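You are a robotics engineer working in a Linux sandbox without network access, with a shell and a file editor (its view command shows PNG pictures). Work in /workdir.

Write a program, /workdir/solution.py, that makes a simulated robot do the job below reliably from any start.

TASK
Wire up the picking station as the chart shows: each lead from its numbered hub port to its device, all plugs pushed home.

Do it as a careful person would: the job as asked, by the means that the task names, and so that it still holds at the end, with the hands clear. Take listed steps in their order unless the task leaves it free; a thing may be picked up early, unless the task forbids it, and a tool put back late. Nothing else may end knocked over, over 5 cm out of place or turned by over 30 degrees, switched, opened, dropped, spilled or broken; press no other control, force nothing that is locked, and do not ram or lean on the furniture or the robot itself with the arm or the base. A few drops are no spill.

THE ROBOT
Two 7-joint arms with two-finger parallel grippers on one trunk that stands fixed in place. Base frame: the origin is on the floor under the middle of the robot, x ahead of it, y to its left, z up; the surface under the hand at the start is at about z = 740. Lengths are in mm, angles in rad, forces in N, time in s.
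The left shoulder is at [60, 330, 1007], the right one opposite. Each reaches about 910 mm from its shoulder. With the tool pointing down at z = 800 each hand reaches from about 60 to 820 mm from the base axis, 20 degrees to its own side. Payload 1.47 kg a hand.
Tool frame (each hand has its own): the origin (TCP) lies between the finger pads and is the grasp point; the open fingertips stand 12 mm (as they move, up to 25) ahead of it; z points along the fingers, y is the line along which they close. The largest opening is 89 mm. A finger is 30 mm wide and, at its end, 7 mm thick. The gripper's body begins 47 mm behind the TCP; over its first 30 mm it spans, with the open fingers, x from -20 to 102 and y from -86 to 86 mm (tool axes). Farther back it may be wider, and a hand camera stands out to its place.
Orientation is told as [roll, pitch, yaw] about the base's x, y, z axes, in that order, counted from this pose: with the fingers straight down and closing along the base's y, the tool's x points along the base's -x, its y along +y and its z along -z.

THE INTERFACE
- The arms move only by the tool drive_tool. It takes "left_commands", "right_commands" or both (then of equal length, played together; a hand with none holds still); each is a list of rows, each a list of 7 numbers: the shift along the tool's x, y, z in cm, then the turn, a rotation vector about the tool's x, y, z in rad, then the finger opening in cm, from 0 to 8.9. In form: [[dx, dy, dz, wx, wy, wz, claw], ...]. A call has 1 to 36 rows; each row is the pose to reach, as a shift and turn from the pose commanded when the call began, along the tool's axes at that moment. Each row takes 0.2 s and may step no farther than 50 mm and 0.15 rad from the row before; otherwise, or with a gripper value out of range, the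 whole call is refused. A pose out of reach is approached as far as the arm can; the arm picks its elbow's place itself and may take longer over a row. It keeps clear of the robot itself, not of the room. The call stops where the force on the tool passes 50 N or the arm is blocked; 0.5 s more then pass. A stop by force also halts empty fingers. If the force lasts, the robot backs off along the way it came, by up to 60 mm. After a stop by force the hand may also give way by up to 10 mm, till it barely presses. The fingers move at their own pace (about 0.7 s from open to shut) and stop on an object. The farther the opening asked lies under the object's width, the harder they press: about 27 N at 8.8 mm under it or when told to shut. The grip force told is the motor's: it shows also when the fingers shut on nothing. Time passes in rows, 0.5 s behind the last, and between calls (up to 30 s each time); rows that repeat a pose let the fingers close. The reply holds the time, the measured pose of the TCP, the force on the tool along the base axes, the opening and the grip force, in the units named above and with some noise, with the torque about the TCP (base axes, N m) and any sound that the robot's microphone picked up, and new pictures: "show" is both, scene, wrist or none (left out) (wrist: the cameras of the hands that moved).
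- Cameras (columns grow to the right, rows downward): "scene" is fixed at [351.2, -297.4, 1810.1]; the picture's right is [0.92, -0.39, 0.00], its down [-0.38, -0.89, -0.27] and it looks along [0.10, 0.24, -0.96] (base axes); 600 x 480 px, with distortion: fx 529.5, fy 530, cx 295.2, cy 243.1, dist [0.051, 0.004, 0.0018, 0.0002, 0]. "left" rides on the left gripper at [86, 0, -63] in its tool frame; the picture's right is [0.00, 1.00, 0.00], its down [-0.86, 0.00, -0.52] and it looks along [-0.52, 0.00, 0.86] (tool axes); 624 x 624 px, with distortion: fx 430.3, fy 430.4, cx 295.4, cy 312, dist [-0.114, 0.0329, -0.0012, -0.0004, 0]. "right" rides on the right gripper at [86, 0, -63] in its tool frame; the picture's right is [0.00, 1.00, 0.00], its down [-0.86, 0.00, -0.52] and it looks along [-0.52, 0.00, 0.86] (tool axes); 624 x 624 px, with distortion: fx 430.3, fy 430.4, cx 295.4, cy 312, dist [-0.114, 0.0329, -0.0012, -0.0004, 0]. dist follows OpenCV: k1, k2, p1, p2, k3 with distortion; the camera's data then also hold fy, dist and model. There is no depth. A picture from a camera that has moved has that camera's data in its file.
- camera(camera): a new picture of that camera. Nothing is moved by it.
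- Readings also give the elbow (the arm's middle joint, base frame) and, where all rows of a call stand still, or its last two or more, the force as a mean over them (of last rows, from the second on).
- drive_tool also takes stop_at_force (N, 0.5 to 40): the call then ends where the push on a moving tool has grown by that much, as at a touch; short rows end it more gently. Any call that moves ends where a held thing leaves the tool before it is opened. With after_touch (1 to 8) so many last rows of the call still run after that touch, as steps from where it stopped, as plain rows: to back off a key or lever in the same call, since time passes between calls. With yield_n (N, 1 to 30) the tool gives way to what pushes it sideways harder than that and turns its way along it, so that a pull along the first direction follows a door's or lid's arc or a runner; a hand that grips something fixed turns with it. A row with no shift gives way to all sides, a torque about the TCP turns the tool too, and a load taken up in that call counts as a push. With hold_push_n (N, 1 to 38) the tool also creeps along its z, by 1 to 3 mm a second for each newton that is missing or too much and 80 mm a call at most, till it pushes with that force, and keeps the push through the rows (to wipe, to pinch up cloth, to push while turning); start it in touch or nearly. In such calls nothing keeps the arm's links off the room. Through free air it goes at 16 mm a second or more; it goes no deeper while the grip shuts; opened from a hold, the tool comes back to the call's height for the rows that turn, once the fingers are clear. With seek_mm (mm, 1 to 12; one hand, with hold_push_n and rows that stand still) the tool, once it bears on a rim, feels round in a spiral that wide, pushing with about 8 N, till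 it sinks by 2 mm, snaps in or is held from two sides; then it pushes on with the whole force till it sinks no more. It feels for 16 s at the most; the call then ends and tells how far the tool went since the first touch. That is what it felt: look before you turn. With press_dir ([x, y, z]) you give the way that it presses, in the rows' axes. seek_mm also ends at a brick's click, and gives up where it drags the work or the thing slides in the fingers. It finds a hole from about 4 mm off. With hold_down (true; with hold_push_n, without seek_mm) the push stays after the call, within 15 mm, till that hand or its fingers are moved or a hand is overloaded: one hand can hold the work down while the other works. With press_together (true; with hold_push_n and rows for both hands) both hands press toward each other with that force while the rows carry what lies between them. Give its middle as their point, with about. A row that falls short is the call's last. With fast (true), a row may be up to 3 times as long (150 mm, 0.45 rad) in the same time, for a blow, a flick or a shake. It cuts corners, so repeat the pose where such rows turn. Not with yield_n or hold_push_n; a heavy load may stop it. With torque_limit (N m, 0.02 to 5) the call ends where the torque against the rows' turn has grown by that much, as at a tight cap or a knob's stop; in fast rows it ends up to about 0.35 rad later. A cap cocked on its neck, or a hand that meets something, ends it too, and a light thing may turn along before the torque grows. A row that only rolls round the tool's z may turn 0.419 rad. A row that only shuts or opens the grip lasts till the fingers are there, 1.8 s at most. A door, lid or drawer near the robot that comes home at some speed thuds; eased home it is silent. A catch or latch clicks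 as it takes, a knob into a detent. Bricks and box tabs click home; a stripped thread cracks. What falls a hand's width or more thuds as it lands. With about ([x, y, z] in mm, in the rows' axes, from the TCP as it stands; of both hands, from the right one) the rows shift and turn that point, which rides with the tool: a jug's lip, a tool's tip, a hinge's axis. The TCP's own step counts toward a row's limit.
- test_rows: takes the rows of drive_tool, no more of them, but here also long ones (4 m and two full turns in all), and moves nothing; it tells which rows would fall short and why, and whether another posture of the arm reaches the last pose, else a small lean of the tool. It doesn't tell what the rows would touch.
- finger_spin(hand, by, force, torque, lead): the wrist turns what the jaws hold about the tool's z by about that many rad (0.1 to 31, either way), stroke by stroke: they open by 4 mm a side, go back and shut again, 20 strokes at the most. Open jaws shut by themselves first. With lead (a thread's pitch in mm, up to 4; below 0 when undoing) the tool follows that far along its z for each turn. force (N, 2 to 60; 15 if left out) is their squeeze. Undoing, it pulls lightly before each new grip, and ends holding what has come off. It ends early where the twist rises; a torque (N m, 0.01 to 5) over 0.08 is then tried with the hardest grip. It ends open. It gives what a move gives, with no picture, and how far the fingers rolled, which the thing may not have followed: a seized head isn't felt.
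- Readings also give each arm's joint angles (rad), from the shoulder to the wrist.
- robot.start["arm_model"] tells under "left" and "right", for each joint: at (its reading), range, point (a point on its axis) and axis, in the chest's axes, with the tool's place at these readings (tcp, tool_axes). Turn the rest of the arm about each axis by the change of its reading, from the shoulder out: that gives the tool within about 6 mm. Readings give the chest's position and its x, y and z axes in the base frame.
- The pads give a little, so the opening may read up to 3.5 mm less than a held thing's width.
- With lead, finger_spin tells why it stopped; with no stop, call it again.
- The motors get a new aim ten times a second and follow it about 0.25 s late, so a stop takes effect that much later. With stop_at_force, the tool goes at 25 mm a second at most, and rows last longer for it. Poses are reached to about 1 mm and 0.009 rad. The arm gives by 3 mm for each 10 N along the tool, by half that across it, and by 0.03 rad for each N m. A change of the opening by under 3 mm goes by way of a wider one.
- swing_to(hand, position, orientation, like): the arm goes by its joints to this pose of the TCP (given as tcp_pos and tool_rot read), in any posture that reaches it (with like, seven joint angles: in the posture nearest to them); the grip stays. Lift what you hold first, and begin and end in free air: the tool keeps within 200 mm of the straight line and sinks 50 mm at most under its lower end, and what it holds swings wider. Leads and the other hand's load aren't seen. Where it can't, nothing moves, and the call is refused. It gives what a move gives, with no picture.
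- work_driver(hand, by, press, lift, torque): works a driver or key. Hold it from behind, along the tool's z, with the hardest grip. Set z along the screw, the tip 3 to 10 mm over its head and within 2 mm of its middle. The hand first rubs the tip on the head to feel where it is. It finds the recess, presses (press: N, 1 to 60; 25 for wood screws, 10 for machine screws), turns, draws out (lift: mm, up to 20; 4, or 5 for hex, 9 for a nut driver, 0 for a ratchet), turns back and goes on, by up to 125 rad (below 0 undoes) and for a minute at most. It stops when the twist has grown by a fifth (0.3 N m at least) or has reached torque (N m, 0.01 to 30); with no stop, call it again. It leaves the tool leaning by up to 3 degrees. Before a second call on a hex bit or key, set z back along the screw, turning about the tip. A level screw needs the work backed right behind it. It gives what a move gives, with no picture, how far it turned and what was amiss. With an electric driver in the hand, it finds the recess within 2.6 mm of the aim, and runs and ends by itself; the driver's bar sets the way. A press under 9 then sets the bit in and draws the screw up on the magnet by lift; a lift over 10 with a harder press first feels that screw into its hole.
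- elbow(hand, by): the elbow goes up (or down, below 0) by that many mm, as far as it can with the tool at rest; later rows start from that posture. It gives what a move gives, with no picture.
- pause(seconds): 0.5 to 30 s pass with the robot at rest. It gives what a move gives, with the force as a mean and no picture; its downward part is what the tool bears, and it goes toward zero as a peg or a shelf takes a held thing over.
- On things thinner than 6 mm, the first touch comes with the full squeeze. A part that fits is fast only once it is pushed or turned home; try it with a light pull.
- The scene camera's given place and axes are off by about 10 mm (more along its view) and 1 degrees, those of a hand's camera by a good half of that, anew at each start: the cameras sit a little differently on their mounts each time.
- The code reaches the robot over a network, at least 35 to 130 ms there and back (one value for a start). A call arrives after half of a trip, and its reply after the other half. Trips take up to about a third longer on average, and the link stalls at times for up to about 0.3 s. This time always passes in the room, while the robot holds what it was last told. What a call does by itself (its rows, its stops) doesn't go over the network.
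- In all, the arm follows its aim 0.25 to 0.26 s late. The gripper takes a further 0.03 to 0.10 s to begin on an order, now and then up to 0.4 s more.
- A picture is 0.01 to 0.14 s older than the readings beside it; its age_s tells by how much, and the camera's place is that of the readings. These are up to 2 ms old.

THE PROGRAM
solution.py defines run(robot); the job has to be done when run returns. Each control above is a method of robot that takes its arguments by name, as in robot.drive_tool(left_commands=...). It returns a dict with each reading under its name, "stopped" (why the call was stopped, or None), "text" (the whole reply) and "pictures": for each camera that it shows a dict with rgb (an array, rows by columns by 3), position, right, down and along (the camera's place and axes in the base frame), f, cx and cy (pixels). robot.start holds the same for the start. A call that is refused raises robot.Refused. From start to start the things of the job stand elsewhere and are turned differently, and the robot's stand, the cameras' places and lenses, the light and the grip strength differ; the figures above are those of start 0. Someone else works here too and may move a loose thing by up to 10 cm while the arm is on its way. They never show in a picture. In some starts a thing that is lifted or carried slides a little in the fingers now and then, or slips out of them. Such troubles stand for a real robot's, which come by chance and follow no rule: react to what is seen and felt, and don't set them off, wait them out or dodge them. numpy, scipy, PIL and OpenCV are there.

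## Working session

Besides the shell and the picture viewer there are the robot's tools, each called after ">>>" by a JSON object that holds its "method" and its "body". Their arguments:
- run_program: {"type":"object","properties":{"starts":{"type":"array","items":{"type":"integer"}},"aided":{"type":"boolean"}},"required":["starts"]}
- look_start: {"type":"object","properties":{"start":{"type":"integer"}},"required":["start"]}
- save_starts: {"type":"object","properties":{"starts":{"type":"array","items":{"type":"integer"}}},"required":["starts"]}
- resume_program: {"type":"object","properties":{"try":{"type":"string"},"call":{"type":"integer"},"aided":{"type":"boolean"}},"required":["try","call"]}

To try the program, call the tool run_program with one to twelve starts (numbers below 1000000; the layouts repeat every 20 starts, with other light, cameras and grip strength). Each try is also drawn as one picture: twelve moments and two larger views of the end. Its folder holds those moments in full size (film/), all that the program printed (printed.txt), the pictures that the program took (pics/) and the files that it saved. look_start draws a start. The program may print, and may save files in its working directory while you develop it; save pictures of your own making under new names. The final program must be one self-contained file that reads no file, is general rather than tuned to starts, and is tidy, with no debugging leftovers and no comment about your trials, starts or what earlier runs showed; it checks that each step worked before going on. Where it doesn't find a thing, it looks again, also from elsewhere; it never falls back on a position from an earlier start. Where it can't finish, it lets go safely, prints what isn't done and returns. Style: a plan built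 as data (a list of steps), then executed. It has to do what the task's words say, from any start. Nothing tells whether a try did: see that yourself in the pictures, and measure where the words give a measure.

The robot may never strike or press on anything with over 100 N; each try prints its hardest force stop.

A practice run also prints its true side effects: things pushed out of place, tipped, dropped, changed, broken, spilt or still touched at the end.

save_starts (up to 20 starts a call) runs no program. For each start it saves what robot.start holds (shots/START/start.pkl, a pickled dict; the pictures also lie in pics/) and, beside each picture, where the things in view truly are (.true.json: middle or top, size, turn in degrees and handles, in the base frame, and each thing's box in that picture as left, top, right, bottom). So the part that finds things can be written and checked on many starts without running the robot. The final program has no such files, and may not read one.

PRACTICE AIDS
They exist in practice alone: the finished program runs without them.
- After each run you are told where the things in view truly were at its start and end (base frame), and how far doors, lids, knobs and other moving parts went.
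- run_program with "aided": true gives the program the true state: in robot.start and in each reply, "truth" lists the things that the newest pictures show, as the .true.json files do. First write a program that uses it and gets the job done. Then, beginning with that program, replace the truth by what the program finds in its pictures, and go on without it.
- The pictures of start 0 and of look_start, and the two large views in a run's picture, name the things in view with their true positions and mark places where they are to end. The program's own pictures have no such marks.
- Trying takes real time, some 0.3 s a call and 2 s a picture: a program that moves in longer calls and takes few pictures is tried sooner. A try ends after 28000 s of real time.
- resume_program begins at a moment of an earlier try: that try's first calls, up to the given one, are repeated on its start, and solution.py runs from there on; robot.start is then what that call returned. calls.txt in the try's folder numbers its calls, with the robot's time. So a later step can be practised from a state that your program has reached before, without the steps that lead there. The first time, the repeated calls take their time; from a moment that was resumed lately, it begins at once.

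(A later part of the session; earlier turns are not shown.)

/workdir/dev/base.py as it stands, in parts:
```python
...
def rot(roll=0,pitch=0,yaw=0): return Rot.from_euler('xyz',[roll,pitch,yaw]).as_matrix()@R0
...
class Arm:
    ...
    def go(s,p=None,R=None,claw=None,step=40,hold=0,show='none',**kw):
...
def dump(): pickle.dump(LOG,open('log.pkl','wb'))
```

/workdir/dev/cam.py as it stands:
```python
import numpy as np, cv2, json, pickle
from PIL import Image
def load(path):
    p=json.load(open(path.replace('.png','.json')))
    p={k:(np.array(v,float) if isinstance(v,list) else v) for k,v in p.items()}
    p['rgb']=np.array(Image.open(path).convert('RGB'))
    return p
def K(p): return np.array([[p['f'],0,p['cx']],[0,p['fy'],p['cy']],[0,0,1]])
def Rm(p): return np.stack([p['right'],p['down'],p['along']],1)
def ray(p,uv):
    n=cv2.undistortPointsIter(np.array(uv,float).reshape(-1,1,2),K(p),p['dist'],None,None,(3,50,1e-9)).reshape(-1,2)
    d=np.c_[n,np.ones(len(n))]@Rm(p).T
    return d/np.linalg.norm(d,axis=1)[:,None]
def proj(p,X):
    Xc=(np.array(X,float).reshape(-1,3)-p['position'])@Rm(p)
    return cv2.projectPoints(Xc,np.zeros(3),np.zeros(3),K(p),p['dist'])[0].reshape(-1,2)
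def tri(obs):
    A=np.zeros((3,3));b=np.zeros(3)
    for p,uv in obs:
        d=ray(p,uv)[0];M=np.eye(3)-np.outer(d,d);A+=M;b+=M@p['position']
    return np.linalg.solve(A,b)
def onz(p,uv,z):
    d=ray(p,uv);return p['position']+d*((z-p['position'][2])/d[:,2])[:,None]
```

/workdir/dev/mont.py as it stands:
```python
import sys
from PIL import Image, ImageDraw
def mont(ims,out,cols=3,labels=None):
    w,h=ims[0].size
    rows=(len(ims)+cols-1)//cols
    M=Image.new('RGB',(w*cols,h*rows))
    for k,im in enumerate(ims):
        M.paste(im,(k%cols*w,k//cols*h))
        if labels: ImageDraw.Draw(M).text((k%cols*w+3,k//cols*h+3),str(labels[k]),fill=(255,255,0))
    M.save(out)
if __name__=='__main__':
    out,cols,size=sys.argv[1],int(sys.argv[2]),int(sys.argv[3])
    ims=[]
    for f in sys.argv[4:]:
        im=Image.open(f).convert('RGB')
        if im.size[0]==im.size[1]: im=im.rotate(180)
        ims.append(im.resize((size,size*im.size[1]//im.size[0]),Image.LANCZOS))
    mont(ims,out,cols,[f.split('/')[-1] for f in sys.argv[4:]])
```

View /workdir/v/a.png

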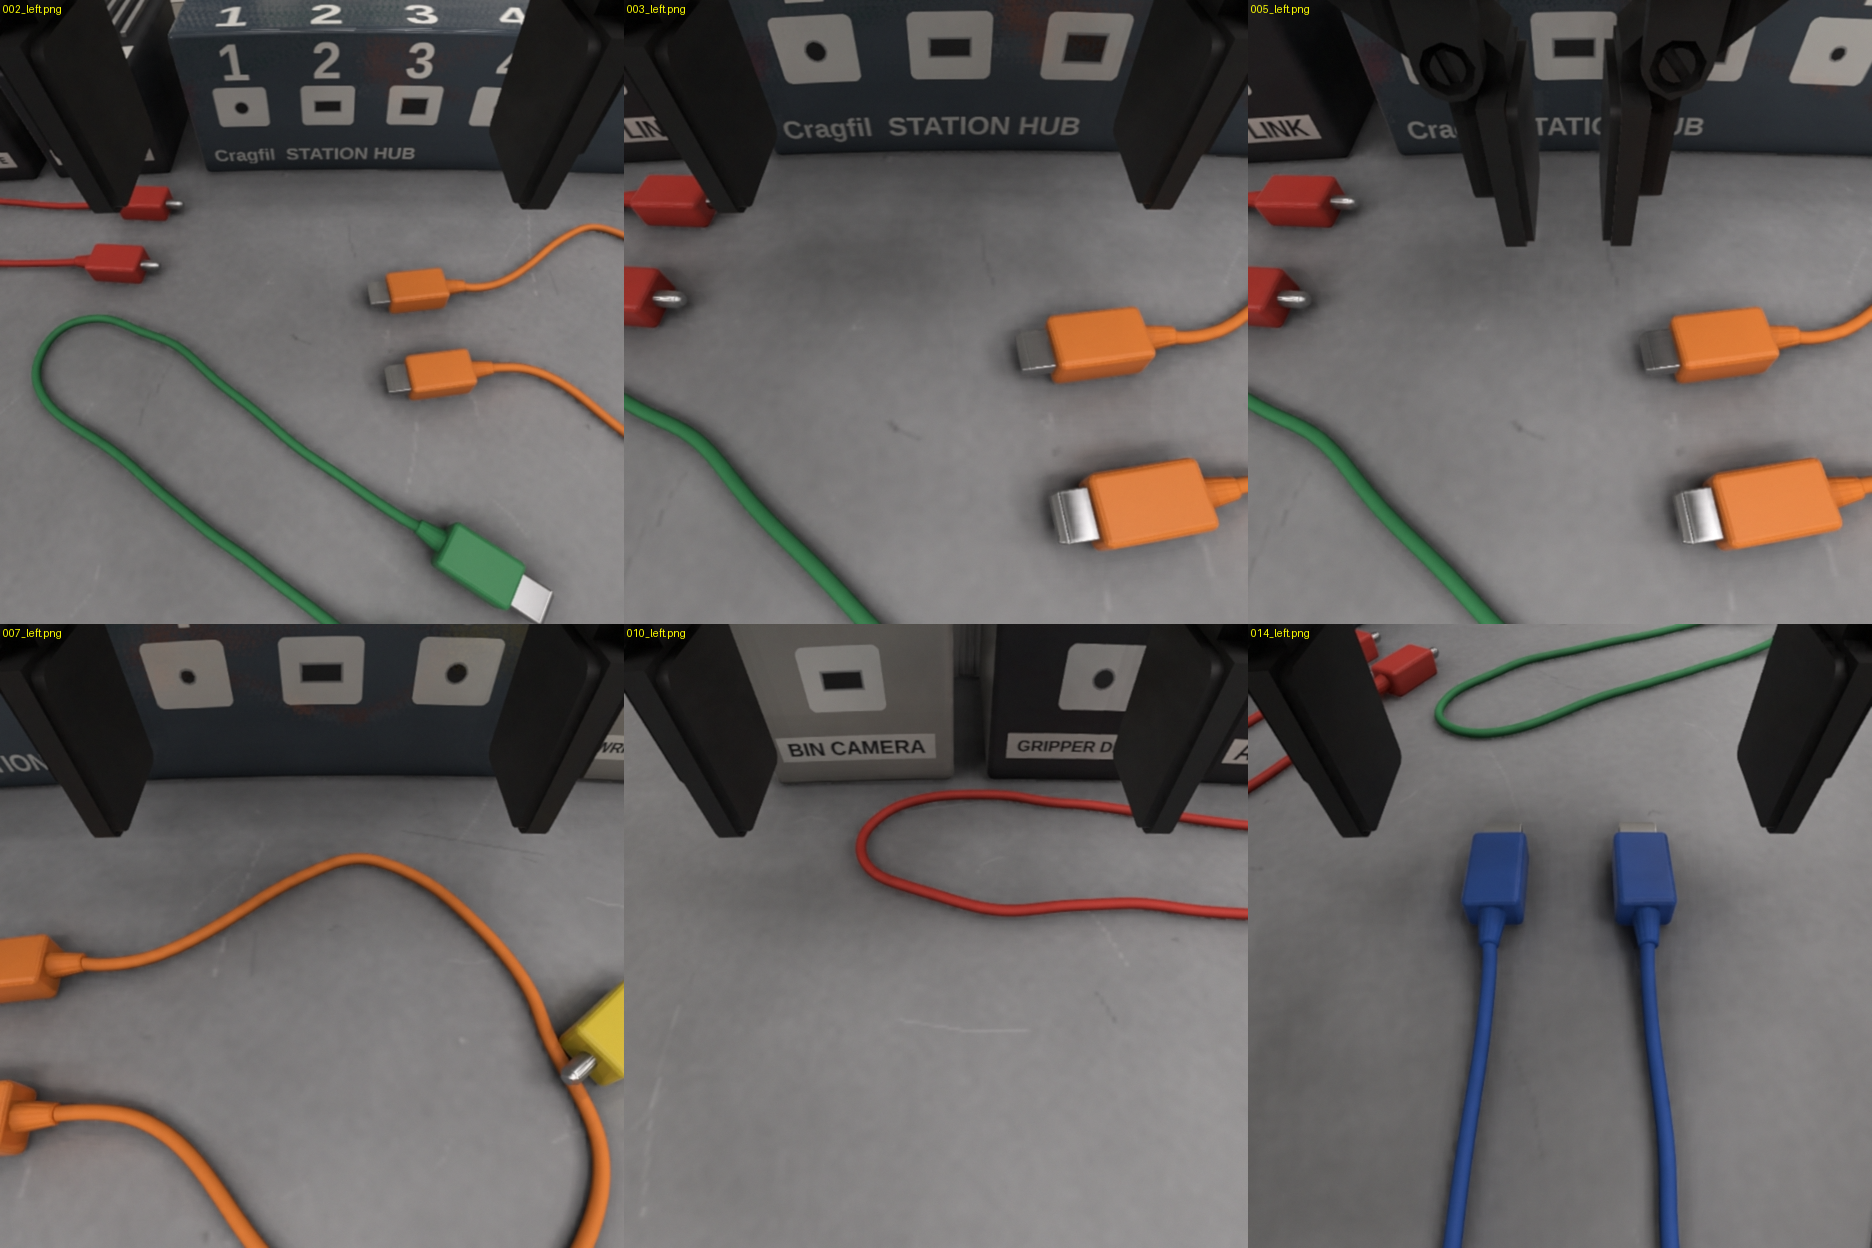

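```bash
cd /workdir; cat > dev/kin.py <<'E'
import numpy as np
from scipy.spatial.transform import Rotation as Rot
def fk(m,q,chest=np.array([0,0,1007.])):
    R=np.eye(3);t=np.zeros(3);pts=[];ax=[]
    for a,p,q0,qi in zip(m['axis'],m['point'],m['at'],q):
        a=np.array(a)/np.linalg.norm(a);p=np.array(p)
        pts.append(R@p+t+chest);ax.append(R@a)
        Ri=Rot.from_rotvec(a*(qi-q0)).as_matrix()
        t=t+R@(p-Ri@p);R=R@Ri
    return R@np.array(m['tcp'])+t+chest,R@np.array(m['tool_axes']).T,np.array(pts),np.array(ax)
E
cd dev; python3 -c "
import pickle,numpy as np
from kin import *
np.set_printoptions(precision=2,suppress=True,linewidth=200)
s=pickle.load(open('../shots/0/start.pkl','rb'))
L=pickle.load(open('../runs/002_start0/log.pkl','rb'))
print([k for k in L[3]])
for r in L[:14]:
    p,R,pts,ax=fk(s['arm_model']['left'],r['left_joint angles'])
    print(r['left_tcp_pos'],r['left_tool_rot'],r['left_joint angles'],r['left_elbow'],p-r['left_tcp_pos'],r.get('left joints allow a turn about the tool\'s z of'),r['left_width'])
    if r['pictures']:
        c=r['pictures']['left'];print('      ',c['position']-r['left_tcp_pos'],c['along'].tolist())
"
```

```text
['stopped', 'text', 'time_s', 'left_tcp_pos', 'left_tool_rot', 'left_force', 'left_mean force', 'left_wrist_torque', 'left_width', 'left_grasp_force', 'left_joint angles', 'left_elbow', 'right_tcp_pos', 'right_tool_rot', 'right_force', 'right_mean force', 'right_wrist_torque', 'right_width', 'right_grasp_force', 'right_joint angles', 'right_elbow', "left joints allow a turn about the tool's z of", 'chest position', 'chest axes', 'pictures']
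[365.2, 141.5, 1112.0] [0.0, 0.0, 0.0] [1.051, -0.429, -0.377, 2.007, -0.154, 1.536, -2.431] [34.7, 406.9, 1293.3] [ 0.02 -0.35  0.06] None 88.9
[519.4, 20.2, 859.2] [0.0, 0.0, 0.0] [0.984, 0.431, -0.442, 1.838, 0.225, 0.922, -2.7] [164.9, 205.0, 1253.2] [0.61 0.78 0.71] [0.349, -6.283] 88.9
       [-85.3   0.1  61.9] [0.5157, 0.0005, -0.8568]
[579.8, 20.4, 798.8] [0.0, 0.0, 0.0] [0.841, 0.684, -0.374, 1.623, 0.3, 0.892, -2.787] [221.7, 177.5, 1200.9] [0.28 0.16 0.22] [0.873, -6.283] 88.9
       [-85.3  -0.5  61.7] [0.516, 0.0003, -0.8566]
[579.8, 20.4, 798.9] [0.0, 0.0, 0.0] [0.841, 0.684, -0.374, 1.623, 0.3, 0.892, -2.787] [221.7, 177.5, 1200.9] [0.28 0.16 0.12] [0.873, -6.283] 16.9
       [-85.4  -0.5  61.7] [0.5163, 0.0003, -0.8564]
[559.9, 20.5, 819.3] [-0.002, -0.299, 0.002] [1.107, 0.511, -0.539, 1.993, 0.166, 0.464, -2.625] [164.2, 178.8, 1240.7] [-0.48 -0.54 -0.39] [1.047, -6.283] 89.0
       [-99.8  -0.6  33.7] [0.7458, -0.0008, -0.6662]
[579.9, -119.3, 798.7] [0.001, 0.0, 0.003] [0.904, 0.995, -0.344, 1.065, 0.316, 1.131, -2.564] [244.1, 125.4, 1124.4] [ 0.21  0.41 -0.13] [0.524, -5.76] 89.0
       [-85.2  -0.8  61.9] [0.5165, 0.0038, -0.8562]
[579.8, 200.3, 799.1] [0.0, -0.002, 0.0] [0.534, 0.464, -0.309, 1.963, 0.202, 0.744, -3.033] [221.1, 255.3, 1247.3] [-0.21 -0.1   0.2 ] [0.873, -6.283] 89.0
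       [-85.3  -0.4  61.9] [0.5171, 0.0011, -0.8559]
[580.2, 299.2, 800.6] [0.0, -0.002, 0.0] [0.009, 0.401, 0.054, 2.03, -0.033, 0.71, -3.06] [222.9, 327.0, 1255.1] [-0.01 -0.77  0.18] [0.698, -6.283] 89.0
       [-85.2  -0.3  61.8] [0.5174, 0.0005, -0.8557]
[580.5, 299.1, 830.3] [0.0, -0.002, 0.0] [0.003, 0.346, 0.059, 2.014, -0.03, 0.78, -3.061] [209.1, 326.1, 1266.8] [ 0.15  0.4  -0.32] [0.0, -6.283] 89.0
[436.8, 212.7, 830.3] [-0.003, -0.002, -1.115] [-1.192, 1.361, 1.717, 2.377, -1.318, 1.518, -3.061] [214.3, 575.4, 1075.9] [ 0.32  0.38 -0.11] [0.0, -6.283] 89.0
[437.4, 211.5, 790.1] [-0.005, 0.002, -1.115] [-1.176, 1.377, 1.606, 2.389, -1.407, 1.452, -3.049] [221.3, 576.1, 1064.8] [ 0.52 -0.43  0.51] [0.0, -6.283] 89.0
       [-36.4  77.2  61.9] [0.2224, -0.4652, -0.8568]
[436.8, 211.4, 829.4] [-0.004, 0.0, -1.115] [-1.187, 1.36, 1.714, 2.377, -1.318, 1.515, -3.06] [214.1, 575.8, 1074.9] [-0.34 -0.3  -0.11] [0.0, -6.283] 89.0
[434.9, 188.4, 829.6] [-0.002, -0.003, -1.22] [-1.005, 1.854, 1.869, 2.346, -1.569, 1.976, -3.063] [253.8, 540.9, 940.9] [-0.31 -0.27 -0.45] [0.0, -6.109] 89.0
[434.0, 189.9, 818.2] [0.0, 0.002, -1.211] [-1.052, 1.735, 1.791, 2.358, -1.532, 1.845, -3.06] [250.2, 556.4, 971.5] [ 0.06 -0.38 -0.22] [0.0, -6.109] 89.0
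       [-29.2  80.2  61.8] [0.181, -0.4814, -0.8576]
```

```bash
cd /workdir; cat dev/base.py > solution.py; cat >> solution.py <<'E'
def run(robot):
    L=Arm(robot,'left');Rr=Arm(robot,'right')
    Rr.go([345,-400,1050])
    def tour(A,sg,y0):
        for (x,y,z,ro,pi,ya) in [(470,0,900,0,-0.4,0),(520,0,840,0,-0.4,0),(520,140,840,0,-0.4,0),(520,270,840,0,-0.4,0.1),(540,140,850,0,-0.3,0.6),(570,60,860,0,0,0.5),(570,60,860,0,0.,0),(540,60,860,0.4,-0.2,0.2),(540,60,860,-0.3,-0.2,0.2),(560,40,900,0,0.0,0.0)]:
            A.go([x,y0+sg*y,z],rot(sg*ro,pi,sg*ya),show='wrist',hold=2)
    tour(L,1,0)
    # fingers against the table
    L.go([500,180,850],rot(0,0,0.3))
    for c in (89,60,40,30,24,17,10,0):
        L.go([500,180,785],claw=c,hold=3,show='wrist')
        if c in (89,40,30,17,0):
            r=L.go([500,180,745],stop_at_force=3,step=2)
            print(c,r['stopped'],r['left_tcp_pos'],r['left_force'],r['left_width'])
    L.go([500,180,850],claw=89)
    # side views of plugs
    for (x,y,yaw) in [(457,222,26),(397,-10,-34+30),(571,129,-5+10),(508,-29,7)]:
        a=np.radians(yaw)
        L.go([L.p[0],L.p[1],830])
        L.go([x+30*np.cos(a),y+30*np.sin(a),830],rot(0,0,a))
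        L.go([x+30*np.cos(a),y+30*np.sin(a),785],show='wrist',hold=2)
        L.go([x-25*np.cos(a),y-25*np.sin(a),785],rot(0,-0.35,a),show='wrist',hold=2)
    L.go([L.p[0],L.p[1],900],rot())
    L.go([345,400,1050])
    tour(Rr,-1,-120)
    for (x,y,yaw) in [(377,-290,-8),(510,-225,-10)]:
        a=np.radians(yaw)
        Rr.go([Rr.p[0],Rr.p[1],850])
        Rr.go([x+30*np.cos(a),y+30*np.sin(a),830],rot(0,0,a))
        Rr.go([x+30*np.cos(a),y+30*np.sin(a),785],show='wrist',hold=2)
        Rr.go([x-25*np.cos(a),y-25*np.sin(a),785],rot(0,-0.35,a),show='wrist',hold=2)
    Rr.go([Rr.p[0],Rr.p[1],900])
    dump()
E
```

```text
(no output)
```

>>> {"method": "run_program", "body": {"starts": [0]}}

```text
start 0: the program ran to its end; ended at 112 s after 63 calls; force stops 0; side effects: none; picture: runs/003_start0/film.png
truly, at the start (base frame, mm): blue lead middle [386.0, 320.0, 742.0]; blue plug middle [417.0, 203.0, 746.0], turned -154.0 degrees; blue plug middle [457.0, 222.0, 746.0], turned -154.0 degrees; red lead middle [604.0, 245.0, 742.0]; red plug middle [571.0, 129.0, 746.0], turned 175.0 degrees; red plug middle [614.0, 125.0, 746.0], turned 175.0 degrees; green lead middle [483.0, 78.0, 742.0]; green plug middle [397.0, -10.0, 746.0], turned 146.0 degrees; green plug middle [434.0, -34.0, 746.0], turned 146.0 degrees; orange lead middle [530.0, -129.0, 742.0]; orange plug middle [508.0, -29.0, 746.0], turned 7.0 degrees; orange plug middle [552.0, -24.0, 746.0], turned 7.0 degrees; white lead middle [416.0, -407.0, 742.0]; white plug middle [377.0, -290.0, 746.0], turned 8.0 degrees; white plug middle [421.0, -284.0, 746.0], turned 8.0 degrees; yellow lead middle [584.0, -311.0, 742.0]
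truly, at the end (base frame, mm): blue lead middle [386.0, 320.0, 742.0]; blue plug middle [417.0, 203.0, 746.0], turned -154.0 degrees; blue plug middle [457.0, 222.0, 746.0], turned -154.0 degrees; red lead middle [604.0, 245.0, 742.0]; red plug middle [571.0, 129.0, 746.0], turned 175.0 degrees; red plug middle [614.0, 125.0, 746.0], turned 175.0 degrees; green lead middle [483.0, 78.0, 742.0]; green plug middle [397.0, -10.0, 746.0], turned 146.0 degrees; green plug middle [434.0, -34.0, 746.0], turned 146.0 degrees; orange lead middle [530.0, -129.0, 742.0]; orange plug middle [508.0, -29.0, 746.0], turned 7.0 degrees; orange plug middle [552.0, -24.0, 746.0], turned 7.0 degrees; white lead middle [416.0, -407.0, 742.0]; white plug middle [421.0, -284.0, 746.0], turned 8.0 degrees; yellow lead middle [584.0, -311.0, 742.0]; yellow plug middle [497.0, -227.0, 746.0], turned 35.0 degrees
STOP stopped in row 18 (left hand): the force on the tool changed by as much as was asked; the commanded pose now lies on the row's line, as far along as the tool got
89 stopped in row 18 (left hand): the force on the tool changed by as much as was asked; the commanded pose now lies on the row's line, as far along as the tool got [500.4, 180.1, 752.2] [0.2, 0.1, 0.0] 88.9
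STOP stopped in row 11 (left hand): the force on the tool changed by as much as was asked; the commanded pose now lies on the row's line, as far along as the tool got
40 stopped in row 11 (left hand): the force on the tool changed by as much as was asked; the commanded pose now lies on the row's line, as far along as the tool got [499.9, 179.8, 767.5] [0.6, 0.2, 1.8] 40.2
STOP stopped in row 12 (left hand): the force on the tool changed by as much as was asked; the commanded pose now lies on the row's line, as far along as the tool got
30 stopped in row 12 (left hand): the force on the tool changed by as much as was asked; the commanded pose now lies on the row's line, as far along as the tool got [499.7, 180.4, 765.0] [0.3, -0.7, 0.2] 30.2
STOP stopped in row 12 (left hand): the force on the tool changed by as much as was asked; the commanded pose now lies on the row's line, as far along as the tool got
17 stopped in row 12 (left hand): the force on the tool changed by as much as was asked; the commanded pose now lies on the row's line, as far along as the tool got [500.4, 179.9, 765.2] [0.5, 1.0, -0.7] 16.8
STOP stopped in row 12 (left hand): the force on the tool changed by as much as was asked; the commanded pose now lies on the row's line, as far along as the tool got
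0 stopped in row 12 (left hand): the force on the tool changed by as much as was asked; the commanded pose now lies on the row's line, as far along as the tool got [500.1, 180.2, 764.4] [-0.1, 0.3, 0.8] 0.0
```

```bash
cd /workdir; cd runs/003_start0/pics; ls *.png | tr '\n' ' '; F=($(ls *_left.png)); python3 ../../../dev/mont.py /workdir/v/a.png 4 468 ${F[@]:1:10} ${F[14]} ${F[18]}; G=($(ls *_right.png)); python3 ../../../dev/mont.py /workdir/v/b.png 4 468 ${F[@]:19:8} ${G[@]:11:4}
```

```text
000_left.png 000_right.png 000_scene.png 002_left.png 003_left.png 005_left.png 006_left.png 007_left.png 009_left.png 010_left.png 011_left.png 013_left.png 014_left.png 017_left.png 020_left.png 021_left.png 024_left.png 026_left.png 028_left.png 030_left.png 032_left.png 038_left.png 039_left.png 043_left.png 044_left.png 048_left.png 049_left.png 053_left.png 054_left.png 059_right.png 060_right.png 061_right.png 063_right.png 064_right.png 065_right.png 067_right.png 068_right.png 069_right.png 071_right.png 074_right.png 076_right.png 080_right.png 081_right.png 
```

View /workdir/v/a.png

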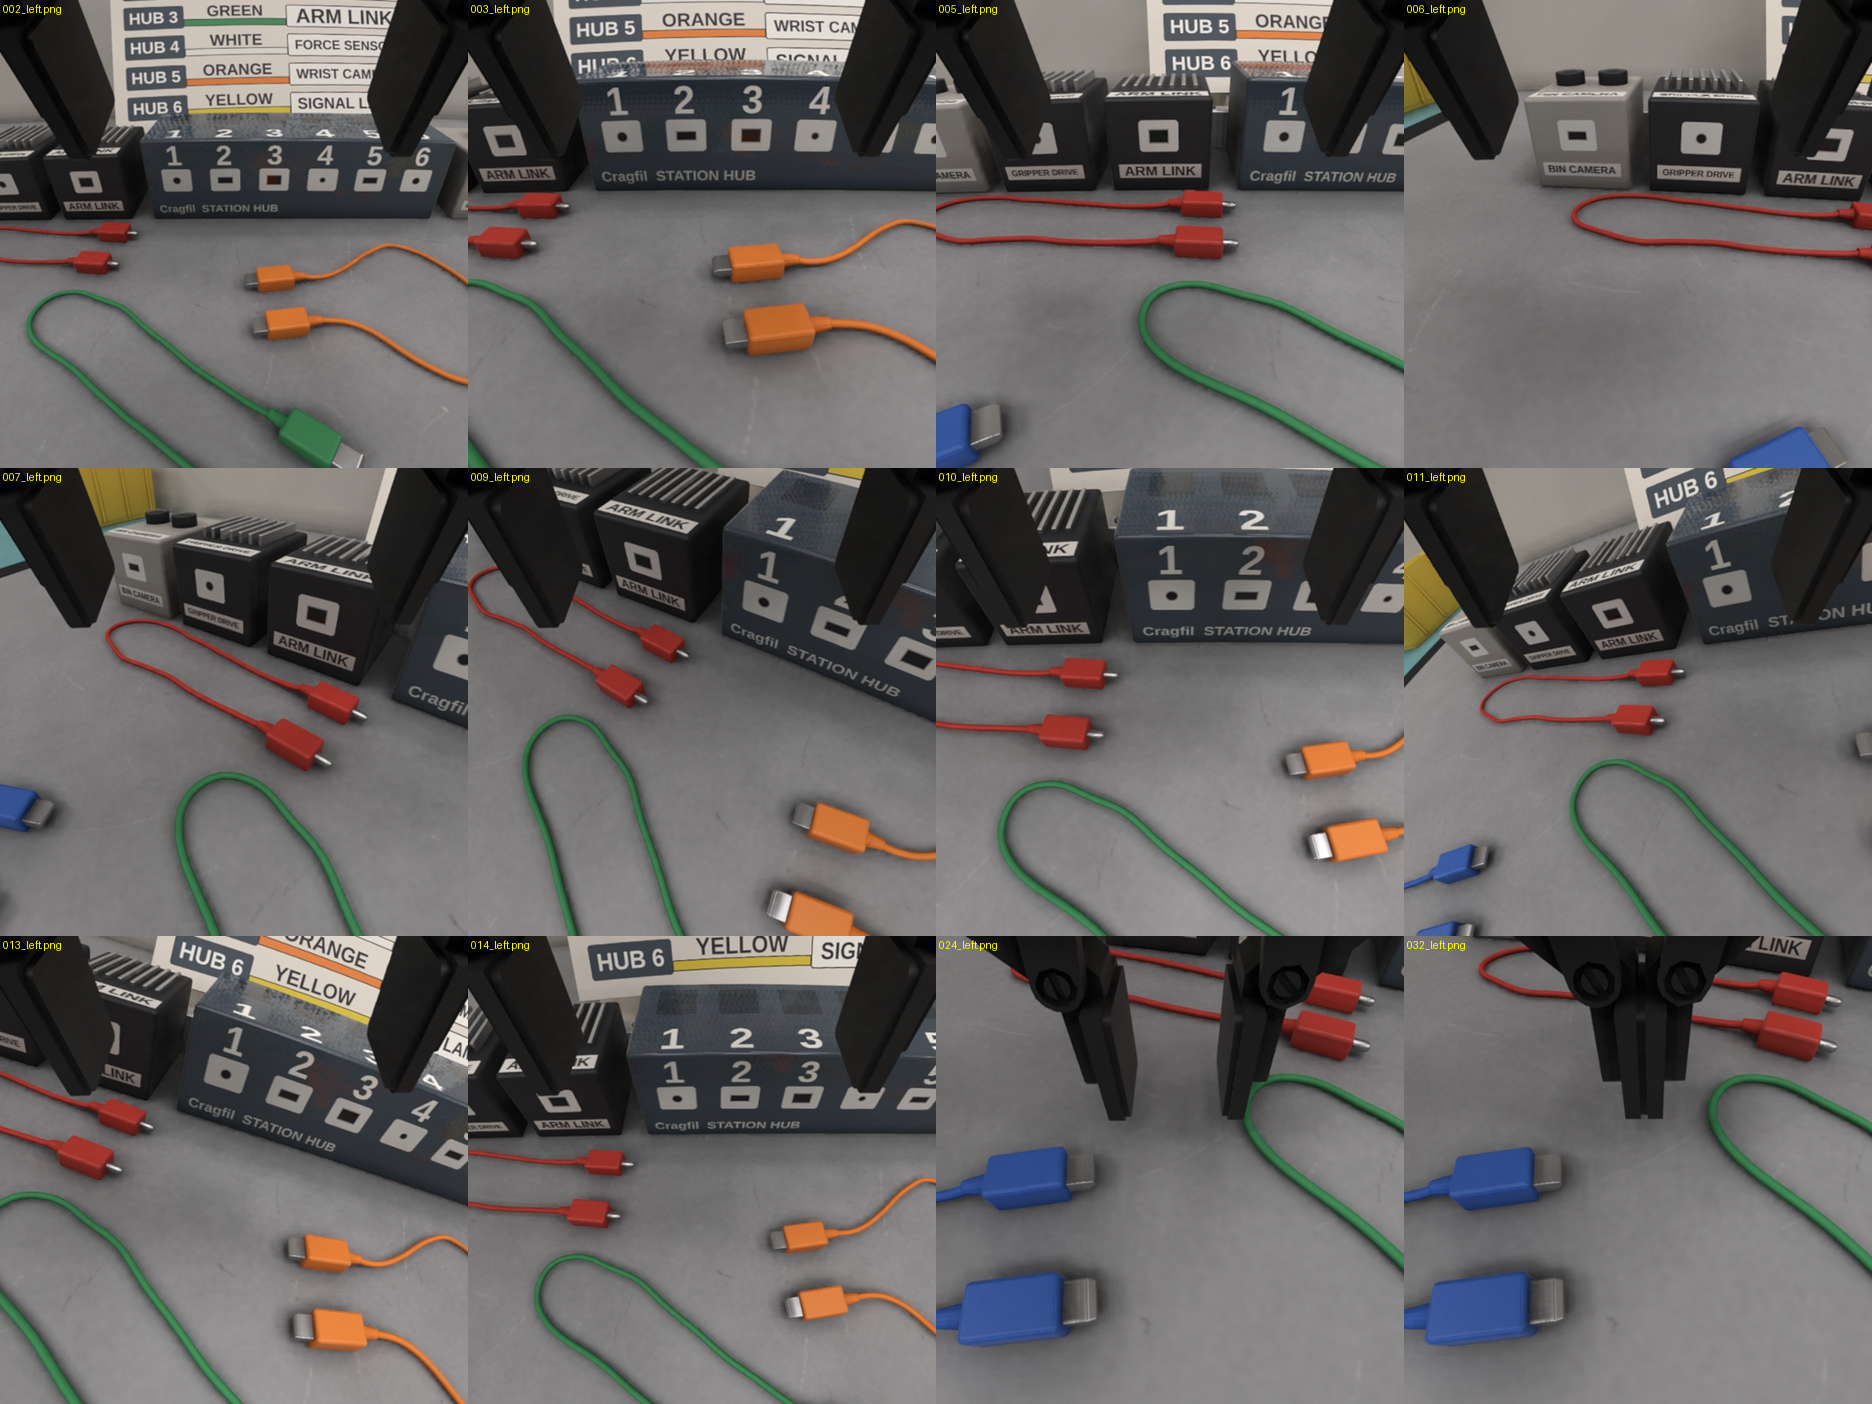

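View /workdir/v/b.png

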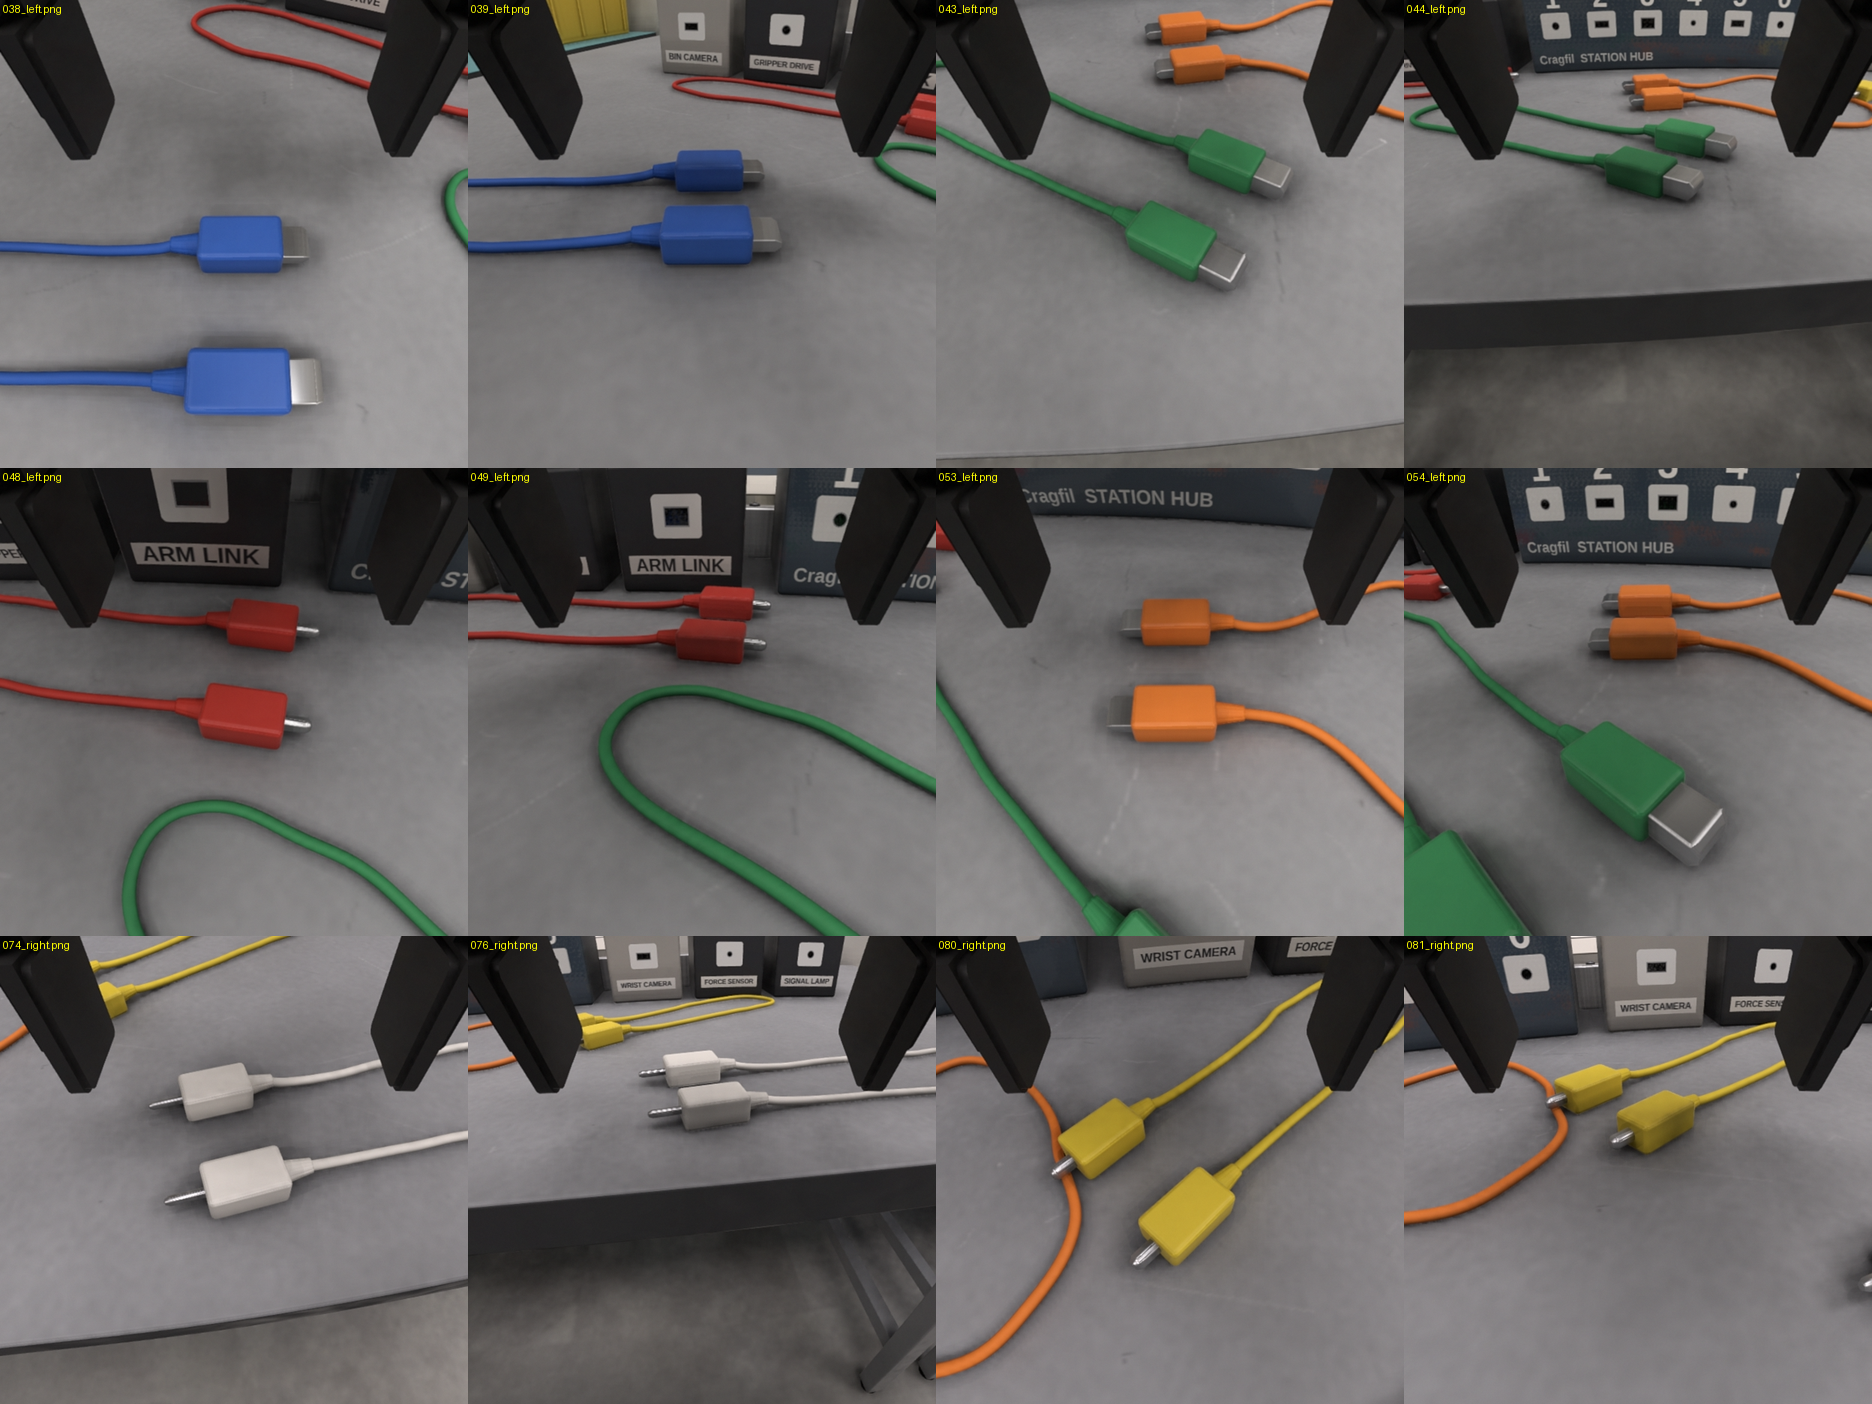

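```bash
cd /workdir/dev; cat > holes.py <<'E'
import numpy as np, cv2
def holes(rgb):
    g=cv2.GaussianBlur(rgb.astype(np.float32).mean(2),(0,0),0.6)
    closed=cv2.morphologyEx(g,cv2.MORPH_CLOSE,np.ones((51,51),np.uint8))
    out=[]
    # dark blobs that a lighter ring closes in
    from scipy import ndimage as ni
    seen=[]
    for t in (30,40,52,66,82,100,120):
        n,lab,st,cen=cv2.connectedComponentsWithStats((g<t).astype(np.uint8),connectivity=8)
        for i in range(1,n):
            x,y,w,h,a=st[i]
            if a<3 or w>70 or h>60 or x<6 or y<6 or x+w>618 or y+h>618 or a<0.5*w*h or max(w,h)>3.5*min(w,h): continue
            if any(np.hypot(*(cen[i]-c))<max(w,h)/2+1 for c in seen): continue
            m=8
            x0,y0=max(x-m,0),max(y-m,0)
            sub=g[y0:y+h+m,x0:x+w+m];b=(lab[y0:y+h+m,x0:x+w+m]==i).astype(np.uint8)
            d=cv2.distanceTransform(1-b,cv2.DIST_L2,3)
            r=max(2.5,0.25*min(w,h)+1.5)
            ring=sub[(d>r)&(d<=r+1.5)]
            lo=np.percentile(sub[b>0],20);hi=np.median(ring)
            if np.percentile(ring,5)<0.8*hi or hi<1.8*lo or hi-lo<30: continue
            wgt=np.clip((hi-sub)/(hi-lo)*2-0.5,0,1)*(d<=r)
            yy,xx=np.mgrid[:sub.shape[0],:sub.shape[1]]
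            c=np.array([(wgt*xx).sum(),(wgt*yy).sum()])/wgt.sum()+[x0,y0]
            seen.append(cen[i]);out.append((*c,wgt.sum()))
    return np.array(out).reshape(-1,3)
E
cat > ba0.py <<'E'
from cam import *
from holes import holes
from scipy.optimize import least_squares
from scipy.spatial.transform import Rotation as Rot
np.set_printoptions(precision=2,suppress=True,linewidth=200)
L=pickle.load(open('../runs/003_start0/log.pkl','rb'))
P0=np.array([[640,y,788] for y in (325,240,152,63,18,-27,-73,-119,-165,-253,-342,-432)],float)
P0[:3,0]=[632,634,636];P0[9:,0]=[644,646,648]
views=[]
for r in L:
    for s,p in r['pictures'].items():
        H=holes(p['rgb'])
        if len(H)==0: continue
        ob=[]
        D=ray(p,H[:,:2])
        for k,X in enumerate(P0):
            if (X-p['position'])@p['along']<50: continue
            t=(X[0]-p['position'][0])/D[:,0]
            Q=p['position']+D*t[:,None]
            e=np.linalg.norm(Q-X,axis=1)
            j=e.argmin()
            if e[j]<13 and t[j]>0 and t[j]<420: ob.append((k,H[j,:2],H[j,2]))
        if ob: views.append((s,p,ob,r))
def corr(p,d):
    q=dict(p);R=Rm(p);q['position']=p['position']+R@d[:3];R=R@Rot.from_rotvec(d[3:]/100).as_matrix()
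    q['right'],q['down'],q['along']=R.T;return q
def res(x):
    P=x[:36].reshape(12,3);o=[]
    for s,p,ob,r in views:
        q=corr(p,x[36:42] if s=='left' else x[42:48])
        o.append((proj(q,P[[k for k,_,_ in ob]])-np.array([u for _,u,_ in ob])).ravel())
    return np.concatenate(o+[(x[:36]-P0.ravel())*1e-3])
S=least_squares(res,np.r_[P0.ravel(),np.zeros(12)],loss='cauchy',f_scale=1)
x=S.x;P=x[:36].reshape(12,3);print(P,x[36:42],x[42:]);print(np.linalg.norm(np.diff(P,axis=0),axis=1))
for s,p,ob,r in views:
    q=corr(p,x[36:42] if s=='left' else x[42:48])
    print(s,r[s+'_tcp_pos'],[(k,*np.round(proj(q,P[k])[0]-u,1).tolist()) for k,u,a in ob])
pickle.dump(x,open('ba0.pkl','wb'))
E
python3 ba0.py
```

```text
[[ 645.14  335.39  784.44]
 [ 645.39  245.54  784.41]
 [ 645.23  155.32  784.56]
 [ 645.58   65.48  784.29]
 [ 645.38   19.48  784.4 ]
 [ 645.43  -26.49  784.39]
 [ 645.6   -72.49  784.39]
 [ 645.5  -118.43  784.42]
 [ 645.62 -164.47  784.5 ]
 [ 645.81 -254.56  784.46]
 [ 645.66 -344.6   784.57]
 [ 645.25 -434.39  785.05]] [-2.08 -0.57  4.69 -0.98  0.84  0.42] [-2.1  -0.35  7.    0.07  0.6   0.29]
[89.86 90.22 89.83 46.   45.98 46.   45.94 46.04 90.09 90.04 89.79]
left [469.0, -0.2, 899.2] [(2, -0.1, 0.2), (3, -0.1, -0.0), (4, 0.1, -0.1), (5, 0.1, -0.2), (6, 0.0, -0.2), (7, 0.1, -0.2), (8, -0.0, -0.2)]
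left [520.3, 0.6, 839.1] [(2, -0.1, 0.7), (3, 0.0, 0.3), (4, 0.3, 0.3), (5, 0.3, 0.2), (6, 0.3, 0.3)]
left [519.5, 139.5, 839.8] [(2, -0.3, 0.4), (3, 0.0, 0.1)]
left [520.1, 269.8, 840.4] [(0, 0.2, 0.3), (1, 0.2, 0.2)]
left [539.5, 140.2, 849.2] [(0, -0.2, -0.2), (1, -0.2, -0.1), (2, 0.2, -0.1)]
left [569.6, 60.4, 859.5] [(2, -0.0, 0.3), (3, -0.1, 0.2), (4, 0.1, 0.1), (5, 0.1, 0.0)]
left [570.4, 60.2, 859.9] [(3, 0.2, -0.6), (4, 0.0, -0.8), (6, 0.0, -0.7)]
left [540.7, 60.5, 859.3] [(0, 0.0, -0.4), (1, 0.0, -0.4), (2, 0.3, -0.6), (3, 0.4, -0.9)]
left [540.7, 60.0, 859.7] [(3, -0.4, 0.4), (4, -0.5, 0.3), (5, -0.4, 0.2), (6, -0.4, 0.3), (7, -0.5, 0.2)]
left [560.9, 39.4, 899.7] [(3, -0.1, 0.1), (4, -0.1, -0.2), (5, -0.1, -0.2), (6, -0.1, -0.1), (7, -0.1, -0.2)]
left [434.0, 210.5, 784.9] [(0, -0.3, 0.1), (1, -0.2, 0.1)]
left [372.0, -8.9, 785.6] [(3, 0.1, 0.0), (4, 0.3, 0.1), (5, 0.2, 0.0), (6, 0.2, 0.0), (7, 0.3, 0.0), (8, 0.2, 0.1)]
left [600.8, 132.2, 785.6] [(2, -0.0, -0.1)]
left [545.5, 126.9, 785.8] [(2, -0.0, -0.6)]
left [483.1, -32.2, 784.9] [(3, -0.3, 0.0), (4, 0.0, 0.1), (5, 0.0, 0.1), (6, 0.1, 0.2)]
right [469.8, -119.5, 899.2] [(3, -0.1, -0.4), (4, 0.1, -0.4), (5, 0.0, -0.5), (6, 0.1, -0.4), (7, 0.2, -0.4), (8, 0.1, -0.4), (9, 0.2, -0.4)]
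right [520.3, -120.1, 839.9] [(6, 0.1, -0.1), (7, 0.2, -0.1), (8, 0.0, -0.1)]
right [520.1, -260.8, 839.8] [(8, 0.1, 0.4), (9, 0.0, 0.2), (10, -0.2, 0.2)]
right [520.3, -390.6, 840.3] [(9, -0.0, -0.6), (10, -0.0, -0.6), (11, 0.0, -0.1)]
right [540.2, -260.6, 850.0] [(9, 0.1, 0.2), (10, 0.4, 0.2), (11, 0.0, 0.5)]
right [569.7, -181.4, 860.2] [(7, 0.0, 0.2), (8, -0.0, 0.3), (9, -0.1, 0.5)]
right [570.3, -180.9, 860.2] [(7, -0.2, -0.1), (8, -0.4, -0.1), (9, -0.3, -0.2)]
right [539.7, -180.8, 860.0] [(8, 0.6, -0.7), (9, 0.5, -0.6), (10, 0.6, -0.4), (11, 0.1, -0.3)]
right [539.8, -181.0, 859.8] [(4, -0.3, 0.2), (5, -0.3, 0.2), (6, -0.4, 0.2), (7, -0.1, 0.0), (8, -0.2, 0.1)]
right [560.8, -160.4, 900.4] [(4, -0.3, 0.2), (6, -0.1, 0.2), (7, 0.1, 0.2), (8, 0.1, 0.2), (9, 0.2, 0.2)]
right [352.8, -287.5, 785.4] [(9, 0.1, 0.4), (10, -0.0, 0.5)]
right [485.9, -221.1, 785.0] [(8, 0.1, 0.3), (9, -0.1, 0.1), (10, -0.3, 0.1)]
```

```bash
cd /workdir/dev; cat > m1.py <<'E'
from cam import *
from scipy.spatial.transform import Rotation as Rot
L=pickle.load(open('../runs/003_start0/log.pkl','rb'));x=pickle.load(open('ba0.pkl','rb'))
def corr(p,d):
    q=dict(p);R=Rm(p);q['position']=p['position']+R@d[:3];R=R@Rot.from_rotvec(d[3:]/100).as_matrix()
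    q['right'],q['down'],q['along']=R.T;return q
V=[(s,corr(p,x[36:42] if s=='left' else x[42:]),r) for r in L for s,p in r['pictures'].items()]
def rect(p,c,hd,z,S=8):
    a=np.radians(hd);u=np.array([np.cos(a),np.sin(a)]);v=np.array([-u[1],u[0]])
    I,J=np.meshgrid(np.arange(-40*S,35*S)/S,np.arange(-14*S,14*S)/S)
    X=np.c_[(c+I[...,None]*u+J[...,None]*v).reshape(-1,2),np.full(I.size,z)]
    m=proj(p,X).reshape(*I.shape,2).astype(np.float32)
    im=cv2.remap(p['rgb'],m,None,cv2.INTER_CUBIC)
    for k in range(-40,35):
        cv2.line(im,((k+40)*S,0),((k+40)*S,20 if k%10==0 else 12 if k%5==0 else 6),(255,255,0) if k else (255,0,0),1)
    for k in range(-14,14):
        cv2.line(im,(0,(k+14)*S),(12 if k%5==0 else 6,(k+14)*S),(255,255,0),1)
    return im
if __name__=='__main__':
  rows=[]
  for vi,c,hd in [(18,(417,203),-64),(20,(397,-10),-124),(22,(571,129),-95),(24,(508,-29),97),(36,(377,-290),98),(38,(497,-227),125)]:
    rows.append(np.hstack([rect(V[vi][1],np.array(c),hd,z) for z in (753,746.5)]))
  Image.fromarray(np.vstack(rows)).save('../v/a.png')
E
python3 m1.py
```

```text
(no output)
```

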